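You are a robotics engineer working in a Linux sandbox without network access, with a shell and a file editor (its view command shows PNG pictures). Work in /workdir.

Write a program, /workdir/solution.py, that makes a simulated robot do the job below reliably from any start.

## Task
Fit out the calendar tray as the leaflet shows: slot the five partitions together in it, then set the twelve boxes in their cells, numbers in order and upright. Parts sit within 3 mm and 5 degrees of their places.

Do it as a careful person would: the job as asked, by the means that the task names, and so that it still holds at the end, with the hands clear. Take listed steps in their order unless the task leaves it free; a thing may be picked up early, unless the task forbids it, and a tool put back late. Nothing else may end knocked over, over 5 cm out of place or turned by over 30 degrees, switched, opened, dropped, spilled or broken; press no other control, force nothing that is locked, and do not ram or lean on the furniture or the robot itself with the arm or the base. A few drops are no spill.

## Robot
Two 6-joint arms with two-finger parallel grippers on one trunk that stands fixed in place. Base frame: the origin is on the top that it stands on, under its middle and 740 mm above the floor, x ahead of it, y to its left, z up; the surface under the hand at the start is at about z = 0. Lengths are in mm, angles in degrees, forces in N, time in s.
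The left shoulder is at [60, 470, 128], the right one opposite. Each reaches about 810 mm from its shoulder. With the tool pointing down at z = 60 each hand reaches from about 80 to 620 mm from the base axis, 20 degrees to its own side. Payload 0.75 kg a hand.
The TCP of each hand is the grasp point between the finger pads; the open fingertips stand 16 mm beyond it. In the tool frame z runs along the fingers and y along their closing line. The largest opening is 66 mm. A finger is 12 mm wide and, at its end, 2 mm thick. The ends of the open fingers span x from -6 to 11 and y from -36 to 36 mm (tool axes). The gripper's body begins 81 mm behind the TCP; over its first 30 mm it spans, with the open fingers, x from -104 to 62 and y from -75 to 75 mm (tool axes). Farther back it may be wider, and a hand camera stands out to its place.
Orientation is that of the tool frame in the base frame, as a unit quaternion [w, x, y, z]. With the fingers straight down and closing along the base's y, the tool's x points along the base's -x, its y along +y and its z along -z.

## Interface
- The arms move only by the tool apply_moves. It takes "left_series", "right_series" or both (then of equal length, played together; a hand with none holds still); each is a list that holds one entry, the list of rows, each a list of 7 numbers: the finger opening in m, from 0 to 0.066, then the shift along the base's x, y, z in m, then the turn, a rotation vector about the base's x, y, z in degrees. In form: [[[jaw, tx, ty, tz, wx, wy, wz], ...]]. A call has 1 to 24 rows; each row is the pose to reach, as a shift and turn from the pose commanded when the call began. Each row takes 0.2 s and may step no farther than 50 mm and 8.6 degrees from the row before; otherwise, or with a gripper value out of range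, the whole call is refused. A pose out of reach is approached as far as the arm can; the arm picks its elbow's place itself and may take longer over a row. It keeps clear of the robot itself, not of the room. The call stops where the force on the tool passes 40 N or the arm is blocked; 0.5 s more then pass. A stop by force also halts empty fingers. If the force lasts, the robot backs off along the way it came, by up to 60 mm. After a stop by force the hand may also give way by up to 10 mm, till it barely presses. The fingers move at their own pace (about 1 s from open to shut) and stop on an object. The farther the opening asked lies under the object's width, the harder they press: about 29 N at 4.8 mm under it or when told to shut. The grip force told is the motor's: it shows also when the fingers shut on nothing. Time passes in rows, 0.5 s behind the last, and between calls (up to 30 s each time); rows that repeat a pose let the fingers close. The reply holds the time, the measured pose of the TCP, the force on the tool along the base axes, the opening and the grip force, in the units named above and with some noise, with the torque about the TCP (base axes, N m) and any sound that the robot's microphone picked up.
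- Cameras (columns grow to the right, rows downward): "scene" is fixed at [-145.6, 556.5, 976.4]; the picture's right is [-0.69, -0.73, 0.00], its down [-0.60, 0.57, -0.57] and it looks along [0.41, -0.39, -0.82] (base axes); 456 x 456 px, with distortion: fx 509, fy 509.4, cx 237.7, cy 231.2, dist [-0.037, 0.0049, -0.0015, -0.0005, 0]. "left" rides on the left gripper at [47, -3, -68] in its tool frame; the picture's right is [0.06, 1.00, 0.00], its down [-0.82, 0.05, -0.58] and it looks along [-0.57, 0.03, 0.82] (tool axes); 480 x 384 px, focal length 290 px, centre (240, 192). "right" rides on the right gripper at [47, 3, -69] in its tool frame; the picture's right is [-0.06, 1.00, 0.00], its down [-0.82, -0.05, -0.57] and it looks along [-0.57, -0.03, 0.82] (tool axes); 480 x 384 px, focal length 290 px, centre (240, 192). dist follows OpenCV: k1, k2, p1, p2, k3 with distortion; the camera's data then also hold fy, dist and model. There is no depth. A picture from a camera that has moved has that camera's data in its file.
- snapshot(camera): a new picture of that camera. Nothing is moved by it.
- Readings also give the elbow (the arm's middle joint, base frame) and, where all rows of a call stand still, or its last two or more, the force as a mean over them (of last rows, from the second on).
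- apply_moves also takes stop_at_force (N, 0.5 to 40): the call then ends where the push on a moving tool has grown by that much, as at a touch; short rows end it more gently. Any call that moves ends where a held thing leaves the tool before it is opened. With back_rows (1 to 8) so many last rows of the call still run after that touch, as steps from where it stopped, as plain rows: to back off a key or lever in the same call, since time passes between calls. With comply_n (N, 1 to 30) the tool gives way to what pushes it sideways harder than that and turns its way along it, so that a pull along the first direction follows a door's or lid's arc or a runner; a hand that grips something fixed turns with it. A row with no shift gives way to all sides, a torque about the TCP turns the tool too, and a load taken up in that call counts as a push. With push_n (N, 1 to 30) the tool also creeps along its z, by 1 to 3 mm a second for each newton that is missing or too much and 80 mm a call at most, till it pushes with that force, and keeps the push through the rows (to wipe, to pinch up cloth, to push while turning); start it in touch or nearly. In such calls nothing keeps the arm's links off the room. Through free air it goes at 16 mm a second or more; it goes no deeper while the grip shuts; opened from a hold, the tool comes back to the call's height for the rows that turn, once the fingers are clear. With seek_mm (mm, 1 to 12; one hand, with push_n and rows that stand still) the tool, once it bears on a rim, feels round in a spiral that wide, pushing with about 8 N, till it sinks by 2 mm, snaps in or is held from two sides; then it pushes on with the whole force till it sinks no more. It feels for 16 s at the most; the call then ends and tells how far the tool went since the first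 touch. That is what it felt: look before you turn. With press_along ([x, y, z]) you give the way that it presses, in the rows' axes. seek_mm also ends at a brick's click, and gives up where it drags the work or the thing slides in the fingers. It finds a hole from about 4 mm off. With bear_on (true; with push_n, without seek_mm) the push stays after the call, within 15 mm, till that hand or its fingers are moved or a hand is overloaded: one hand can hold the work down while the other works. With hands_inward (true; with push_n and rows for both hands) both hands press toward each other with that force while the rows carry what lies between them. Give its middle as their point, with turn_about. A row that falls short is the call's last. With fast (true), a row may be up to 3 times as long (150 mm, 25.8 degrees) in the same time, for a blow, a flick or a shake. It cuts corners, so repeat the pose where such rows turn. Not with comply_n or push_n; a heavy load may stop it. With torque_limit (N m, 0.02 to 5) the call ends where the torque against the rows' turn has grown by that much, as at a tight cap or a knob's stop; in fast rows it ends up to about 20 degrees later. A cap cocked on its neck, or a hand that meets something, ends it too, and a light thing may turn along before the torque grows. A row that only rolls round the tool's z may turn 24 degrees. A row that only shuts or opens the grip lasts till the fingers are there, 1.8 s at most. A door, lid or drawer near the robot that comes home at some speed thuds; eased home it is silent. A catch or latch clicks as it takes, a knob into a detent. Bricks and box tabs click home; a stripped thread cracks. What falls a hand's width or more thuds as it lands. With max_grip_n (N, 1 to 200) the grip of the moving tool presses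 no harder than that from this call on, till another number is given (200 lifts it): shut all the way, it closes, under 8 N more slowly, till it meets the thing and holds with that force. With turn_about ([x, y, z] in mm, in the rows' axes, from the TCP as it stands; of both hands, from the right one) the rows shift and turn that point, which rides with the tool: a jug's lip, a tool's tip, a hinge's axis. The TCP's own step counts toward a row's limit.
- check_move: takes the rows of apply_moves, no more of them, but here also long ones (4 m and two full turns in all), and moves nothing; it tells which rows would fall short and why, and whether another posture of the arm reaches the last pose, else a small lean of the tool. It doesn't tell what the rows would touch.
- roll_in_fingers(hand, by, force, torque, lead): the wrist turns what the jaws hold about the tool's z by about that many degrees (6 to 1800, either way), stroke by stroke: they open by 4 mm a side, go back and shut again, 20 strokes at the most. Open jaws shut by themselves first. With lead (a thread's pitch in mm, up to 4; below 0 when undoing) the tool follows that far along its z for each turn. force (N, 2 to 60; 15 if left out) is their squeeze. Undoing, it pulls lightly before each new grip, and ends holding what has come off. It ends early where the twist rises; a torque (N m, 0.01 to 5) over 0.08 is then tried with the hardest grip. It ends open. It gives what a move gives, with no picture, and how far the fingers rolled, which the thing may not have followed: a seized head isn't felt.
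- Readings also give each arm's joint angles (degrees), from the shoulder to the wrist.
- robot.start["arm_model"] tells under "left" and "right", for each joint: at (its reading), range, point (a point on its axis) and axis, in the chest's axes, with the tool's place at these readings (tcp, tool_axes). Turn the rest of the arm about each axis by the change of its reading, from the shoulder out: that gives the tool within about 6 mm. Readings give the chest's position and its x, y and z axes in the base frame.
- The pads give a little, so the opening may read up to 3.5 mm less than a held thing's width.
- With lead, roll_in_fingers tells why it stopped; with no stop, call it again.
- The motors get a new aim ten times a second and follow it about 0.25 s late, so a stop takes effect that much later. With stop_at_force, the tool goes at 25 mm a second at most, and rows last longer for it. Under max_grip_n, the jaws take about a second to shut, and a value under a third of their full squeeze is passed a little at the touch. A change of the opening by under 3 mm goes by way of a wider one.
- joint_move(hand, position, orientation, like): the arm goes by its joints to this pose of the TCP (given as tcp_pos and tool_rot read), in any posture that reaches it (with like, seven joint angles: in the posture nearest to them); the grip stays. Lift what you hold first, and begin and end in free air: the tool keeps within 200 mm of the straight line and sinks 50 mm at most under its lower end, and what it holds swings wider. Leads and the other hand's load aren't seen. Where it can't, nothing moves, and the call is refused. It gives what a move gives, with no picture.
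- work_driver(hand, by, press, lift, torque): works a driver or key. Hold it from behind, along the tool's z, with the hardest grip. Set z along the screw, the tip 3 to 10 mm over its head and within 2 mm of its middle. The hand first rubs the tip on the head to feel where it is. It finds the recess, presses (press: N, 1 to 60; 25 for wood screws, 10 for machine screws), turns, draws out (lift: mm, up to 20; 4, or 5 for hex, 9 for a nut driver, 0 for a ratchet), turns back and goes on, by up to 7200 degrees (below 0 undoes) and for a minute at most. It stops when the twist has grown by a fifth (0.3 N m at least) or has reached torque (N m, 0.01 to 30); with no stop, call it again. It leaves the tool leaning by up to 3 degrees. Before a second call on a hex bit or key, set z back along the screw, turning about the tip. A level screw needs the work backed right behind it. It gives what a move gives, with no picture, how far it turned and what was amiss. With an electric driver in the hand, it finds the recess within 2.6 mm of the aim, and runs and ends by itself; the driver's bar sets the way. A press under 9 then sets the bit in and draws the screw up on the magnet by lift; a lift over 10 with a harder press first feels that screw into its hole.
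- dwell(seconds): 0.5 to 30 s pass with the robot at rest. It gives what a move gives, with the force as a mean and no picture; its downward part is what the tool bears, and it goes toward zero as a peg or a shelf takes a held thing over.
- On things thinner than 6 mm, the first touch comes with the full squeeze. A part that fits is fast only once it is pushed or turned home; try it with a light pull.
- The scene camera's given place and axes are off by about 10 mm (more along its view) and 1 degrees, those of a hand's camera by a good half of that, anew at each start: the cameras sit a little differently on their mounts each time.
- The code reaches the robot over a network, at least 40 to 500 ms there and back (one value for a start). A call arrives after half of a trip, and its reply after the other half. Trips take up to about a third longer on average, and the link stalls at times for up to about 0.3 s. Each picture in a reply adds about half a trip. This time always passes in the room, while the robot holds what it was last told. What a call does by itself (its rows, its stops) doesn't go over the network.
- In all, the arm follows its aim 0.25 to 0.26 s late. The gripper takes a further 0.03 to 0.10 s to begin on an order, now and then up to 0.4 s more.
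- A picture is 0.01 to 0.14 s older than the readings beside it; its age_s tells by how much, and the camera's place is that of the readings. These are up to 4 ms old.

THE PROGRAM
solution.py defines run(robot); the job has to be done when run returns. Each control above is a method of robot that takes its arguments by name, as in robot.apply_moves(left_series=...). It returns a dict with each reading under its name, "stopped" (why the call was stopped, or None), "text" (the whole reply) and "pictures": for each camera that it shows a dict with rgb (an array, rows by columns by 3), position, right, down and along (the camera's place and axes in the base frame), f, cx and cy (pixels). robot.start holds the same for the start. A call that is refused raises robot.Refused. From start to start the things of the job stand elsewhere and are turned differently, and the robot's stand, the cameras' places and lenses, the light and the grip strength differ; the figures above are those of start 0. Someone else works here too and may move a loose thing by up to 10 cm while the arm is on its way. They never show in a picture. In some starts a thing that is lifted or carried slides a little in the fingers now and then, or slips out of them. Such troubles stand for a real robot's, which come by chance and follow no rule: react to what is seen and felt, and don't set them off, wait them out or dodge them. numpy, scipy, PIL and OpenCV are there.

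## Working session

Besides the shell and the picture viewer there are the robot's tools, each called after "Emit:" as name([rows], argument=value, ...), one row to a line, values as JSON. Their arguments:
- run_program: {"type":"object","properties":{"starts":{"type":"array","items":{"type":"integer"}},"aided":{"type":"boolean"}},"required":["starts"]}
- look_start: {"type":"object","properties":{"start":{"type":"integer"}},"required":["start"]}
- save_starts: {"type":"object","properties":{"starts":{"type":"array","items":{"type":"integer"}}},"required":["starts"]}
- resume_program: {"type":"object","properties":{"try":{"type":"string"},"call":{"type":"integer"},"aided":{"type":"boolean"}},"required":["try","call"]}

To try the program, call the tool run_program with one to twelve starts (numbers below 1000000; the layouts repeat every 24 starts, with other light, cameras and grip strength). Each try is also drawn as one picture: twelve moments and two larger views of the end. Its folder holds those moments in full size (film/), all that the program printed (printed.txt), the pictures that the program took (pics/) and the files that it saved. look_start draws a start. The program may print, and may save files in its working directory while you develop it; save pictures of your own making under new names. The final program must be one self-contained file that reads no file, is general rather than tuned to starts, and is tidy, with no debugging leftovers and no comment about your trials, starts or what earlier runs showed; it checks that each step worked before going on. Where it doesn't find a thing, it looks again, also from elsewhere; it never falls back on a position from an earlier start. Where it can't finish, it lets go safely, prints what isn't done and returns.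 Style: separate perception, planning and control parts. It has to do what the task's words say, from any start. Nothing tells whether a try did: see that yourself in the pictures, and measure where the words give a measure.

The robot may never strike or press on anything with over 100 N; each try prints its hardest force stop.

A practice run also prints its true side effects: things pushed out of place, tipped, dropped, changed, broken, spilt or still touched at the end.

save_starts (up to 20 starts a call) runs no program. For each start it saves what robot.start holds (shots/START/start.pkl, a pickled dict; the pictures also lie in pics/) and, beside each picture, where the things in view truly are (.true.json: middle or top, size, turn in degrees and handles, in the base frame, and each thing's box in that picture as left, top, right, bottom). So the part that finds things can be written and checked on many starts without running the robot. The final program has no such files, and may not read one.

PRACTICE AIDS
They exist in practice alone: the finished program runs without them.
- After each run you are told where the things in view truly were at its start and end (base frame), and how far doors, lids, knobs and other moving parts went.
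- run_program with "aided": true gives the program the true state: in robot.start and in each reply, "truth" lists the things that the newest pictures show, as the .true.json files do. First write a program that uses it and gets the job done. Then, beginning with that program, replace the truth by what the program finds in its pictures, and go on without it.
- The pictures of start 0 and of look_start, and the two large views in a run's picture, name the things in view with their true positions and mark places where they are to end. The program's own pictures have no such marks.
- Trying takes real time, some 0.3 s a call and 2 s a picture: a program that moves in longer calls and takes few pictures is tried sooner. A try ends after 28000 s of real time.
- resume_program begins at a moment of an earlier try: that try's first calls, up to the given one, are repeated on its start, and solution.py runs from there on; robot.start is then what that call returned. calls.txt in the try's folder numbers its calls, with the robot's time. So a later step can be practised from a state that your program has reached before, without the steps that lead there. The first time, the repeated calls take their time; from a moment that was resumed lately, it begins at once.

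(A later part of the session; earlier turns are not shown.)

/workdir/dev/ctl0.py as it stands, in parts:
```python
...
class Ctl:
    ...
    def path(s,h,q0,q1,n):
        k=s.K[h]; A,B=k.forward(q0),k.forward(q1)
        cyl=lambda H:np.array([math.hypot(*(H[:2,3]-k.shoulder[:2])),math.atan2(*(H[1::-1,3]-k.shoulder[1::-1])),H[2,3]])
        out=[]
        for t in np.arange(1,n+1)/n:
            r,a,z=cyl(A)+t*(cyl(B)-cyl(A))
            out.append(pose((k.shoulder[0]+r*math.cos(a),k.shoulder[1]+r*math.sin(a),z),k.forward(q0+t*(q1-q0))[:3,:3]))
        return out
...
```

View /workdir/view/ends.png

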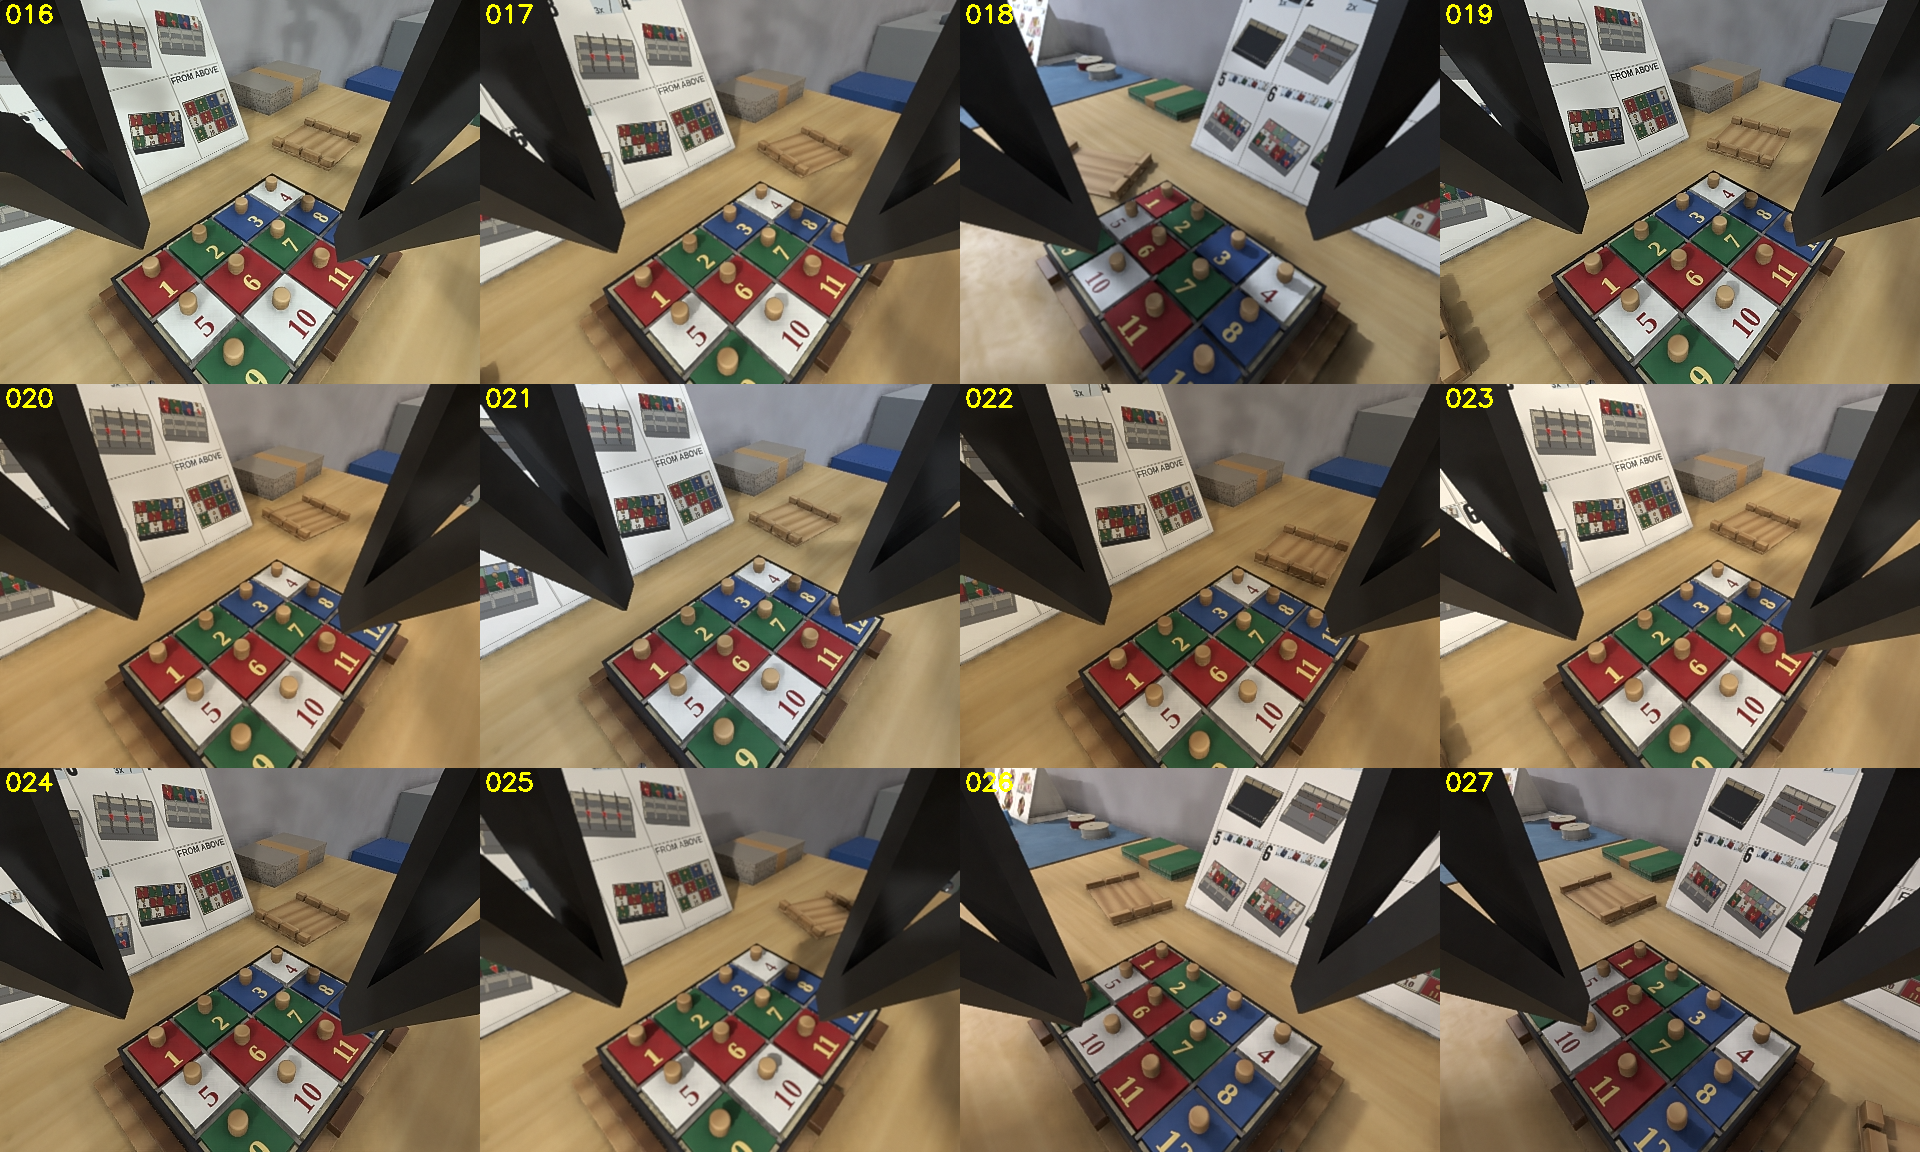

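```bash
cd /workdir && grep -n "in the way" -B25 -A6 src/*.py | head -150; wc -l runs/036_start5019/calls.txt; tail -90 runs/036_start5019/calls.txt | cut -c1-200
```

```text
src/d_find.py-132-            (step * view.project(part.middle)[1] / view.focal) ** 2)
src/d_find.py-133-
src/d_find.py-134-
src/d_find.py-135-def rate_part(view, part, scene, fit):
src/d_find.py-136-    """The merit is the area that the part explains, as far as its outline and its knob are confirmed."""
src/d_find.py-137-    body, knob, sample = seen_materials(view, part, scene)
src/d_find.py-138-    part.agreement, outline = fit.agreement(part, view)
src/d_find.py-139-    area = sample * (np.isin(body, LOOKS_LIKE[part.kind.colour]).sum() - np.sum(body == WOOD))
src/d_find.py-140-    knobbed = np.isin(knob, (WOOD, CREAM)).sum() / max(len(knob), 1) if part.is_box else 1
src/d_find.py-141-    part.merit = area * part.agreement ** 2 * min(1, knobbed / 0.9) ** 2 if outline > 15 else 0
src/d_find.py-142-
src/d_find.py-143-
src/d_find.py-144-def fit_part(view, part, others, leeway):
src/d_find.py-145-    """Fits a part that may have been shifted over the table by `leeway` mm, and rates the result."""
src/d_find.py-146-    scene = [part, *others]
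src/d_find.py-147-    along, yaw = (leeway, leeway) if part.is_box else (1.5 * leeway, leeway / 3)
src/d_find.py-148-    reach = 2.5 * leeway * view.focal / max(view.project(part.middle)[1], 60)
src/d_find.py-149-    transfer = step_transfer(inverse(flat_pose(*part.pose[:3, 3], yaw_of(part.pose))) @ part.pose)
src/d_find.py-150-    shifting = transfer @ spread(along, leeway, 2, 0.5, 0.5, yaw) @ transfer.T
src/d_find.py-151-    fit = Fit([(view, part, scene)], [Prior(part, part.pose, shifting)])
src/d_find.py-152-    rate_part(view, part, scene, fit.run(min(max(reach, 4), 40)))
src/d_find.py-153-    return part
src/d_find.py-154-
src/d_find.py-155-
src/d_find.py-156-def lookalikes(part):
src/d_find.py:157:    """The parts of this one's colour, in the ways that they could stand in its place."""
src/d_find.py-158-    if part.is_box:
src/d_find.py-159-        return [Part(kind, part.pose @ flat_pose(0, 0, 0, turn))
src/d_find.py-160-                for kind in BOXES if kind.colour == part.kind.colour for turn in (0, 90)]
src/d_find.py-161-    return [Part(kind, part.pose @ pose((along, 0, 0))) for kind in (LONG, SHORT) for along in (0, -15, 15, -30, 30)]
src/d_find.py-162-
src/d_find.py-163-
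--
src/d_strays.py-46-        scores = -0.05 * np.sum(placed[..., 2] < -2, axis=1)
src/d_strays.py-47-        for evidence in evidences:
src/d_strays.py-48-            facing = outward @ unit(evidence.view.camera[:3, 3] - near)
src/d_strays.py-49-            scores += np.sum(facing.clip(0) * evidence.at(placed), axis=1)
src/d_strays.py-50-        best = np.argsort(-scores)[:count // 20].repeat(20)
src/d_strays.py-51-        turns, centres = turns[best], centres[best]
src/d_strays.py-52-    return pose(centres[0], turns[0].as_matrix())
src/d_strays.py-53-
src/d_strays.py-54-
src/d_strays.py-55-def fit_fallen(views, part, others):
src/d_strays.py-56-    """Fits a box in all its ways to move, and rates it by the area that it explains."""
src/d_strays.py-57-    scene, carriers = [part, *others], [view.carrier.pose for view in views]
src/d_strays.py-58-    priors = [Prior(part, part.pose, spread(4, 4, 4, 8, 8, 8)),
src/d_strays.py-59-              *(Prior(view.carrier, view.carrier.pose, spread(1, 1, 1, 0.1, 0.1, 0.1)) for view in views)]
src/d_strays.py-60-    part.agreement, outline = Fit([(view, part, scene) for view in views], priors).run(18).agreement(part)
src/d_strays.py-61-    for view, carrier in zip(views, carriers):
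src/d_strays.py-62-        body, knob, sample = seen_materials(view, part, scene)
src/d_strays.py-63-        wrong = 1.5 * np.sum(body == WOOD) + 2 * np.isin(knob, (WOOD, CREAM), invert=True).sum()
src/d_strays.py-64-        area = sample * (np.isin(body, LOOKS_LIKE[part.kind.colour]).sum() - wrong)
src/d_strays.py-65-        part.merit += area * part.agreement ** 2 * (outline > 40)
src/d_strays.py-66-        view.carrier.pose = carrier
src/d_strays.py-67-    return part
src/d_strays.py-68-
src/d_strays.py-69-
src/d_strays.py-70-def identify_fallen(evidences, kind, near, others):
src/d_strays.py:71:    """The box near a point, turned in the way that explains the views best."""
src/d_strays.py-72-    views, centre = [each.view for each in evidences], pose((0, 0, BOX_HEIGHT / 2))
src/d_strays.py-73-    rng, best = np.random.default_rng(0), None
src/d_strays.py-74-    for attempt in range(4):
src/d_strays.py-75-        bulk = best.pose @ centre if attempt % 2 else fit_bulk(evidences, kind.size, near, rng)
src/d_strays.py-76-        rated = [fit_fallen(views, Part(kind, bulk @ pose(turn=turn) @ inverse(centre)), others)
src/d_strays.py-77-                 for turn in Rotation.create_group("O").as_matrix()]
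--
src/h_control.py-129-        corners = [arm.meant, *readings]
src/h_control.py-130-        self._play({arm: [row for a, b in zip(corners, corners[1:]) for row in straight(a, b, pace)]})
src/h_control.py-131-
src/h_control.py-132-    def glide(self, arm, hands, pace=3.0):
src/h_control.py-133-        """Takes a hand through true poses by `pace` mm a row; it may bear on things."""
src/h_control.py-134-        self._creep(arm, [self._reading_for(arm, hand) for hand in hands], pace)
src/h_control.py-135-
src/h_control.py-136-    def lower(self, arm, hand, heights, way=UP):
src/h_control.py-137-        """Comes straight down over a true pose through these heights; tells whether the way was free."""
src/h_control.py-138-        for height in heights:
src/h_control.py-139-            if self.held_up(arm):
src/h_control.py-140-                return False
src/h_control.py-141-            self.glide(arm, [shifted(hand, height * way)])
src/h_control.py-142-        return not self.held_up(arm)
src/h_control.py-143-
src/h_control.py-144-    def home_in(self, arm, hand, heights, way=UP):
src/h_control.py-145-        """Comes down over a true pose in free air and corrects its aim at these heights.
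src/h_control.py-146-
src/h_control.py-147-        Shoulder and elbow take a run-up to each, so that they slide the same way as on the way ahead.
src/h_control.py-148-        """
src/h_control.py-149-        for height in heights:
src/h_control.py-150-            goal = self._reading_for(arm, shifted(hand, height * way))
src/h_control.py-151-            run_up = arm.kinematics.forward(arm.kinematics.solve(goal) - self.RUN_UP)
src/h_control.py-152-            self._creep(arm, [run_up, run_up, goal], pace=3)
src/h_control.py-153-            if height < heights[0] and self.held_up(arm):
src/h_control.py:154:                raise Trouble("something is in the way")
src/h_control.py-155-            arm.learn_bias(0.5)
src/h_control.py-156-
src/h_control.py-157-    def make_up_depth(self, arm):
src/h_control.py-158-        """Pushes on by as much as the hand has stayed over its aim, unless it is plainly blocked."""
src/h_control.py-159-        lag = arm.read[2, 3] - arm.meant[2, 3]
src/h_control.py-160-        if 1.5 < lag < self.BLOCKED_LAG:
717 runs/036_start5019/calls.txt
628 1360.8 s apply_moves
629 1362.8 s apply_moves
630 1367.6 s apply_moves
631 1368.5 s apply_moves
632 1370.1 s apply_moves
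633 1371.9 s apply_moves
634 1373.2 s apply_moves
635 1375.0 s apply_moves
636 1377.0 s apply_moves
637 1377.2 s snapshot
638 1377.6 s snapshot
639 1381.5 s apply_moves
640 1385.5 s apply_moves
641 1385.7 s snapshot
642 1389.3 s apply_moves
643 1389.5 s snapshot
644 1392.1 s apply_moves
645 1394.1 s apply_moves
646 1396.2 s apply_moves
647 1397.8 s apply_moves
648 1399.2 s apply_moves
649 1400.9 s apply_moves
650 1402.9 s apply_moves
651 1407.7 s apply_moves
652 1410.3 s apply_moves
653 1415.1 s apply_moves
654 1418.0 s apply_moves
655 1420.2 s apply_moves
656 1420.5 s snapshot
657 1420.9 s snapshot
658 1423.4 s apply_moves
659 1425.3 s apply_moves
660 1430.1 s apply_moves
661 1431.1 s apply_moves
662 1432.6 s apply_moves
663 1434.4 s apply_moves
664 1435.8 s apply_moves
665 1437.5 s apply_moves
666 1439.5 s apply_moves
667 1439.8 s snapshot
668 1440.1 s snapshot
669 1445.5 s apply_moves
670 1448.9 s apply_moves
671 1453.7 s apply_moves
672 1456.2 s apply_moves
673 1456.5 s snapshot
674 1461.6 s apply_moves
675 1461.9 s snapshot
676 1466.0 s apply_moves
677 1466.3 s snapshot
678 1469.0 s apply_moves
679 1469.3 s snapshot
680 1473.7 s apply_moves
681 1473.9 s snapshot
682 1475.6 s apply_moves
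683 1478.4 s apply_moves
684 1483.2 s apply_moves
685 1484.1 s apply_moves
686 1484.4 s snapshot
687 1487.1 s apply_moves
688 1487.4 s snapshot
689 1490.4 s apply_moves
690 1492.8 s apply_moves
691 1495.1 s apply_moves
692 1496.7 s apply_moves
693 1498.0 s apply_moves
694 1499.8 s apply_moves
695 1501.8 s apply_moves
696 1506.4 s apply_moves
697 1509.4 s apply_moves
698 1511.6 s apply_moves
699 1511.8 s snapshot
700 1512.2 s snapshot
701 1514.7 s apply_moves
702 1516.7 s apply_moves
703 1521.4 s apply_moves
704 1522.6 s apply_moves
705 1524.2 s apply_moves
706 1525.9 s apply_moves
707 1527.3 s apply_moves
708 1529.1 s apply_moves
709 1531.0 s apply_moves
710 1531.3 s snapshot
711 1531.7 s snapshot
712 1535.2 s apply_moves
713 1537.8 s apply_moves
714 1538.0 s snapshot
715 1541.8 s apply_moves
716 1542.0 s snapshot
717 1550.6 s apply_moves
```

```bash
cd /workdir && ls runs/036_start5019/pics | grep png | tail -26; python - <<'E'
import glob,cv2,numpy as np,os,re
fs=sorted((f for f in glob.glob('runs/036_start5019/pics/*.png')),key=lambda f:int(os.path.basename(f).split('_')[0]))[-16:-4]
ims=[]
for f in fs:
    im=cv2.imread(f)
    im=cv2.resize(im,(480,384)) if 'scene' in f else im[::-1,::-1].copy()
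    cv2.putText(im,os.path.basename(f)[:-4],(5,22),0,.8,(0,255,255),2); ims.append(im)
cv2.imwrite('view/t5019.png',np.vstack([np.hstack(ims[i:i+4]) for i in range(0,12,4)]))
E
sed -n 1,400p src/i_job.py
```

```text
668_right.png
671_left.png
674_left.png
686_left.png
687_right.png
697_left.png
698_right.png
701_right.png
703_right.png
716_right.png
717_left.png
728_right.png
729_left.png
734_left.png
736_left.png
738_left.png
740_left.png
742_left.png
747_left.png
749_left.png
761_left.png
762_right.png
772_left.png
773_right.png
776_left.png
778_left.png


# =====================================================================================
# The job
# =====================================================================================

# Poses (x, y, z, yaw, lean) of the right hand.
REST = (250, -350, 240, 0, 0)
SURVEY = [(300, -190, 280, -165, -20), (340, -170, 280, 150, -20), (220, -270, 280, 100, -20),
          (380, -270, 280, 70, -10), (380, -390, 280, 30, -10), (360, -510, 280, -10, -15), (260, -350, 280, -95, -15)]


class Job:
    ROUNDS, SPARE_TRIES, LOOKS_A_PART = 3, 5, 4
    TRIES_A_SEARCH, TRIES_AN_ENTRY, TRIES_A_PRESS = 8, 6, 5
    SCAN_TURNS = (15, -15, 30, -30, 0)
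    SURELY_INSIDE = 11.0

    def __init__(self, robot):
        self.arms = [Arm(side, robot.start) for side in ("left", "right")]
        self.world = World(self.arms)
        self.planner, self.driver = Planner(self.arms, self.world), Driver(robot, self.world)
        self.scans_left = {kind: list(self.SCAN_TURNS) for kind in KINDS}

    # ---- Getting about and looking

    def other(self, arm):
        return self.arms[1 - self.arms.index(arm)]

    def go(self, arm, goal):
        route = self.planner.route(arm, goal)
        if not route:
            raise Trouble("there is no free way")
        self.driver.travel({arm: route})

    def rest(self, *arms):
        """Takes these hands out of the way; where one is hemmed in, the other hand makes room first."""
        for arm in arms:
            if np.linalg.norm(difference(arm.read, arm.posed(*REST))[:3]) > 40:
                if not self.planner.route(arm, arm.posed(*REST)):
                    self.go(self.other(arm), self.other(arm).posed(*REST))
                self.go(arm, arm.posed(*REST))

    def aim_camera(self, arm, point, options, hands=()):
        """Takes a hand to the first of these viewpoints that it can get to; tells whether there was one."""
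        arm.jaw = WIDEST
        for hand in itertools.islice(self.planner.viewpoint(arm, point, options, hands), 5):
            route = self.planner.route(arm, hand)
            if route:
                self.driver.travel({arm: route})
                return True
        return False

    def look_at(self, point, options):
        """A view of a point by the nearer hand that can take one."""
        for arm in sorted(self.arms, key=lambda arm: np.linalg.norm(point - arm.kinematics.shoulder)):
            if not arm.load:
                if not self.other(arm).load:
                    self.rest(self.other(arm))
                if self.aim_camera(arm, point, options):
                    return self.driver.look(arm)
        raise Trouble("there is no place to look from")

    def look_around(self, point, distances):
        """Views of a point from all sides that a hand can get to."""
        views = []
        for bearing in (-90, 180, 0, 90):
            with contextlib.suppress(Trouble):
                views.append(self.look_at(point, [(bearing + aside, slope, distance) for distance in distances
                                                  for aside in (0, 25, -25) for slope in (55, 45, 65, 75)]))
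        if not views:
            raise Trouble("there is no place to look from")
        return views

    def scan(self, turn):
        """Views of the whole table, with the hands turned by so many degrees from their usual way."""
        views = []
        for x, y, z, yaw, lean in SURVEY:
            routes = {arm: self.planner.route(arm, arm.posed(x, y, z, yaw + turn, lean)) for arm in self.arms}
            routes = {arm: route for arm, route in routes.items() if route}
            if routes:
                self.driver.travel(routes)
                views += [self.driver.look(arm) for arm in routes]
        self.rest(*self.arms)
        return views

    def survey(self):
        """Finds the cameras' true places, the tray, the arms' errors, the leaflet and the parts."""
        self.rest(*self.arms)
        views = self.scan(0)
        for arm in self.arms:
            own = [view for view in views if view.side == arm.side]
            arm.mount, arm.tint = locate_camera(own, arm.mount), table_tint(own)
            for view in own:
                view.mount, view.tint = arm.mount, arm.tint
                view.cover_fingers(WIDEST)
        if not self.world.find_tray(views) and not self.world.find_tray(self.scan(20)):
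            raise Trouble("the tray isn't to be seen")
        for arm in self.arms:
            for bearing, distance in ((40, 290), (90, 250), (130, 270), (0, 220)):
                options = [(arm.sign * (bearing + aside), slope, distance)
                           for aside in (0, 15, -15) for slope in (60, 50, 70)]
                if self.aim_camera(arm, self.world.tray.pose[:3, 3], options):
                    self.world.calibrate(self.driver.look(arm))
            self.rest(arm)
        self.world.calibration.anchor()
        self.world.refresh(views)
        self.world.find_leaflet(views)
        self.world.update(views)
        self.world.note_racks()

    def close_view(self, part):
        """A view of a loose part, from another side each time. A box shows its size best from over its ends."""
        turns = np.roll((90, -90, 60, -60, 120, -120, 30, -30, 150, -150, 0, 180), -2 * part.looks)
        bearing, slopes = (yaw_of(part.pose) - 90, (70, 60, 50)) if part.is_box else (yaw_of(part.pose), (55, 65, 45))
        part.looks += 1
        return self.look_at(part.middle, [(bearing + turn, slope, distance)
                                          for distance in (230, 290) for turn in turns for slope in slopes])

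    def examine(self, part):
        """Looks at a loose part till two looks agree on what it is; tells whether it, or one like it, stands there."""
        for _ in range(self.LOOKS_A_PART):
            kind, believed = part.kind, part.pose
            if not self.world.recognise(self.close_view(part), part):
                return False
            if part.kind is kind and abs(step_between(believed, part.pose)[5]) < 45:
                break
        return True

    def search(self, kind):
        """Looks around where a part went missing, or else all over the table; gives a box that lies awry."""
        world = self.world
        if kind in world.last_seen:
            views = self.look_around(world.last_seen.pop(kind), (320, 270, 220))
        elif self.scans_left[kind]:
            views = self.scan(self.scans_left[kind].pop(0))
        else:
            raise Trouble("it isn't to be seen anywhere")
        world.update(views)
        if kind.is_box and not any(part.kind is kind for part in world.loose()):
            for point in itertools.islice(spot_strays(world.evidences(views, kind)), 3):
                with contextlib.suppress(Trouble):
                    part = world.add_fallen(self.look_around(point, (200, 250, 310)), kind, point)
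                    if part:
                        return part
        return None

    def find(self, kind):
        """A loose part of this kind that has just been seen from close by."""
        world, examined = self.world, []
        for part in world.loose():
            if part.kind is kind and part.has_fallen:
                world.forget(part, part.middle)
        for _ in range(self.TRIES_A_SEARCH):
            alike = [part for part in world.loose() if part.kind.colour == kind.colour and part not in examined
                     and not part.has_fallen and self.planner.awkwardness(part) < np.inf]
            part = min(alike, key=lambda part: (part.kind is not kind, self.planner.awkwardness(part)), default=None)
            if part is None or part.kind is not kind and kind in world.last_seen:
                part = self.search(kind)
                if part:
                    return part
            else:
                examined.append(part)
                if self.examine(part) and part.kind is kind:
                    return part
        raise Trouble("it isn't to be seen")

    # ---- Handling

    def pick(self, part, move):
        arm, grip, driver = move.arm, move.grip, self.driver
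        aims = (40, 29) if not part.is_box else (31, 20, 8) if grip.width < BOX_HEIGHT else (55, 42, 20)
        self.rest(self.other(arm))
        arm.jaw = WIDEST
        self.go(arm, self.planner.aloft(arm, raised(part.pose @ grip.hand, aims[0] + 10)))
        if not self.world.confirm(driver.look(arm), part):
            raise Trouble("it isn't where it was")
        arm.jaw, hand = gap_for(grip.width), part.pose @ grip.hand
        driver.home_in(arm, hand, aims, approach(hand))
        if not driver.lower(arm, hand, (0,) if part.is_box else (14, 0), approach(hand)):
            raise Trouble("something is in the fingers' way")
        driver.set_jaw(arm, 0, grip.force)
        arm.load, arm.grip, arm.width = part, inverse(part.pose) @ self.world.hand(arm), grip.width
        arm.source, part.seat = Source(part.pose, part.seat, self.world.hand(arm)), None
        self.check_grip(arm)
        driver.lift(arm, 36)
        self.check_grip(arm)

    @staticmethod
    def check_grip(arm):
        if not arm.holds:
            raise Trouble("it isn't in the fingers")

    def sight(self, arm, watchers):
        """Measures the load against the tray, and with that its place in the hand."""
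        self.check_grip(arm)
        if not self.world.track(arm, [self.driver.look(each) for each in (arm, *watchers)]):
            raise Trouble("it can't be made out in the hand")

    def take_aim(self, arm, watchers, target):
        self.sight(arm, watchers)
        if not self.planner.can_place(arm, target):
            raise Trouble("it hangs askew in the fingers")

    def post_watcher(self, arm, target):
        """Puts the other hand where it sees the load from the side, which the holding hand doesn't."""
        options = [(yaw_of(target) + turn, slope, distance) for distance in (240, 280, 320) for slope in (45, 35)
                   for turn in (60, -60, 120, -120, 45, -45, 135, -135, 30, -30, 150, -150)]
        hands = [raised(target @ arm.grip, height) for height in (0, 40, 80)]
        posted = self.aim_camera(self.other(arm), apply(target, (0, 0, 45)), options, hands)
        return [self.other(arm)] if posted else []

    def insert(self, arm, watchers, target, attempt):
        """One try at bringing the load so far into its place in the tray that it can be let go."""
        driver, part, path = self.driver, arm.load, self.planner.entry(arm, target, attempt)
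        driver.home_in(arm, path[0] @ arm.grip, (20,))
        self.take_aim(arm, watchers, target)
        driver.home_in(arm, path[0] @ arm.grip, (10, 0))
        driver.glide(arm, [placed @ arm.grip for placed in path[1:]], pace=2)
        if not part.is_box:
            driver.make_up_depth(arm)
            self.check_entry(arm, watchers, target)
        driver.lower(arm, target @ arm.grip, (10, -1))
        part.pose = self.world.hand(arm) @ inverse(arm.grip)
        if step_between(target, part.pose)[2] > self.SURELY_INSIDE:
            self.check_entry(arm, watchers, target)

    def check_entry(self, arm, watchers, target):
        """Looks whether the load has entered; if not, turns it level, so that it won't wedge on its way out."""
        self.sight(arm, watchers)
        if not has_entered(arm.load, target):
            self.driver.glide(arm, [raised(target, foot_heights(arm.load, target).max() + 1) @ arm.grip], pace=2)
            raise Trouble("it has caught on an edge")

    def enter(self, arm, watchers, target):
        """Tries again and again till the load is in its place, or has left the fingers there."""
        for attempt in range(self.TRIES_AN_ENTRY):
            try:
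                return self.insert(arm, watchers, target, attempt)
            except Trouble:
                if not arm.holds:
                    return
                self.driver.lift(arm, (target @ arm.grip)[2, 3] + 70 - self.world.hand(arm)[2, 3])
                if not self.planner.can_place(arm, target):
                    break
        raise Trouble("it won't go in")

    def press(self, part, target):
        arm, hand = self.planner.pressing(part, target)
        if arm is None:
            raise Trouble("no hand can press it home")
        self.rest(self.other(arm))
        arm.jaw, proud = 0, foot_heights(part, target).max()
        self.go(arm, self.planner.aloft(arm, hand))
        self.driver.home_in(arm, hand, (proud + 20, proud + 8))
        self.driver.lower(arm, hand, [*np.arange(proud - 6, 0, -8), -3])
        self.driver.lift(arm, 36)

    def seated_view(self, part, turn):
        """A view of a part in the tray from its side; `turn` picks another one."""
        turns = np.roll((70, -70, 110, -110, 50, -50, 130, -130), -turn)
        return self.look_at(part.middle, [(yaw_of(part.pose) + aside, slope, distance)
                                          for distance in (230, 290) for aside in turns for slope in (50, 60, 40)])

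    def settle(self, part, views):
        """Sees that a part which was let go in the tray has gone home, and presses it there if it hasn't."""
        target = self.world.place_of(part.seat)
        for attempt in range(self.TRIES_A_PRESS):
            if self.world.measure_seated(part, views):
                if sits_at(part, target):
                    part.pose = target
                    return
                if has_entered(part, target):
                    self.press(part, target)
            views = [self.seated_view(part, attempt)]
        part.seat = None
        raise Trouble("it hasn't gone home")

    def set_down(self, arm, target):
        """Stands the load on the table or in its rack."""
        self.driver.home_in(arm, target @ arm.grip, (55,))
        self.take_aim(arm, [], target)
        self.driver.home_in(arm, target @ arm.grip, (35, 16))
        self.driver.lower(arm, target @ arm.grip, (6, -2))
        arm.load.pose = target

    def place(self, arm, target, seat):
        part = arm.load
        above = target if seat is None else raised(self.planner.entry(arm, target, 0)[0], 30)
        self.go(arm, self.planner.aloft(arm, above @ arm.grip))
        if seat is None:
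            self.set_down(arm, target)
            self.let_go(arm)
            return
        watchers = self.post_watcher(arm, target)
        self.enter(arm, watchers, target)
        part.seat = seat
        self.let_go(arm)
        self.settle(part, [self.driver.look(each) for each in (arm, *watchers)])

    def let_go(self, arm):
        arm.load, arm.meant = None, arm.read
        self.driver.set_jaw(arm, gap_for(arm.width))
        self.driver.lift(arm, 36)

    def lay_down(self, arm, hands):
        """Lowers the hand to one of these poses till its load bears there, however it hangs, and lets go."""
        for hand in hands:
            route = self.planner.route(arm, self.planner.aloft(arm, hand))
            if route:
                self.driver.travel({arm: route})
                self.driver.home_in(arm, hand, (60, 45))
                self.driver.lower(arm, hand, range(30, -5, -8))
                self.world.forget(arm.load, (hand @ inverse(arm.grip))[:3, 3])
                self.let_go(arm)
                return
        raise Trouble("there is no room to put it down")

    def put_back(self, arm):
        """Takes the load back to where it stood, by sight or else as it was lifted; failing that, to bare table."""
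        source = arm.source
        self.rest(self.other(arm))
        if tilt_of(source.pose) < 5:
            with contextlib.suppress(Trouble):
                self.place(arm, source.pose, source.seat)
        if arm.holds:
            held = standing(self.world.hand(arm) @ inverse(arm.grip), arm.load.shape)
            hands = [pose((x, y, held[2, 3]), held[:3, :3]) @ arm.grip for x, y in self.world.bare_spots(arm.load)]
            self.lay_down(arm, hands if source.seat else [source.hand, *hands])

    def free_hands(self):
        """After a trouble, puts away what the hands still hold, and opens those that have lost their load."""
        for arm in self.arms:
            if arm.holds:
                self.put_back(arm)
            if arm.load:
                if arm.load.is_box:
                    self.world.forget(arm.load, self.world.hand(arm)[:3, 3])
                arm.load.pose = arm.source.pose
                self.let_go(arm)

    # ---- The steps

    def stand_up(self, part):
        """Takes a box that lies awry to bare table, and turns it upright or part of the way there."""
        move = self.planner.righting(part) if part.is_box else None
        if move is None:
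            raise Trouble("no hand can take it to its place")
        self.planner.failed[part.kind].append(move.grip)
        self.pick(part, move)
        self.lay_down(move.arm, [move.target @ move.arm.grip])
        self.planner.failed[part.kind].clear()

    def fill(self, kind):
        """Brings a part of this kind to the farthest of its free seats, which leaves the nearer ones as stopovers.

        A box that no grip takes there is stood up instead, for the next try.
        """
        part = self.find(kind)
        seat = max(self.world.free_seats([kind]),
                   key=lambda seat: np.linalg.norm(self.world.place_of(seat)[:2, 3] - part.pose[:2, 3]))
        if has_entered(part, self.world.place_of(seat)):
            views, part.seat = [self.seated_view(part, 0)], seat
            self.settle(part, views)
        while part.seat is not seat:
            move = self.planner.next_move(part, seat) if tilt_of(part.pose) < 45 else None
            if move is None:
                self.stand_up(part)
                return
            self.planner.failed[kind].append(move.grip)
            self.pick(part, move)
            self.place(move.arm, move.target, move.seat)
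            self.planner.failed[kind].clear()

    def inspect(self, kinds):
        """Sees that the seated parts of these kinds are still home."""
        tray = self.world.tray.pose
        views = [self.look_at(apply(tray, (along, 0, RIM)), [(yaw_of(tray) + turn + aside, slope, 270)
                                                             for aside in (0, 25, -25) for slope in (55, 65, 45)])
                 for along, turn in ((-30, 40), (30, 140))]
        for part in [part for part in self.world.parts if part.seat and part.kind in kinds]:
            self.settle(part, views)

    def attempt(self, name, step, *arguments):
        """Runs a step with free hands; tells whether it worked. A fit with nothing to go on raises ValueError."""
        try:
            self.free_hands()
            step(*arguments)
            return True
        except (Trouble, ValueError) as trouble:
            print(f"{name}: {trouble}")
            return False

    def complete(self, kinds, must_wait):
        """Fills the seats of these kinds in their order; where they `must_wait`, none is passed over."""
        for _ in range(self.ROUNDS):
            for kind in kinds:
                for _ in range(len(self.world.free_seats([kind])) + self.SPARE_TRIES):
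                    if self.world.free_seats([kind]):
                        self.attempt(kind.name, self.fill, kind)
```

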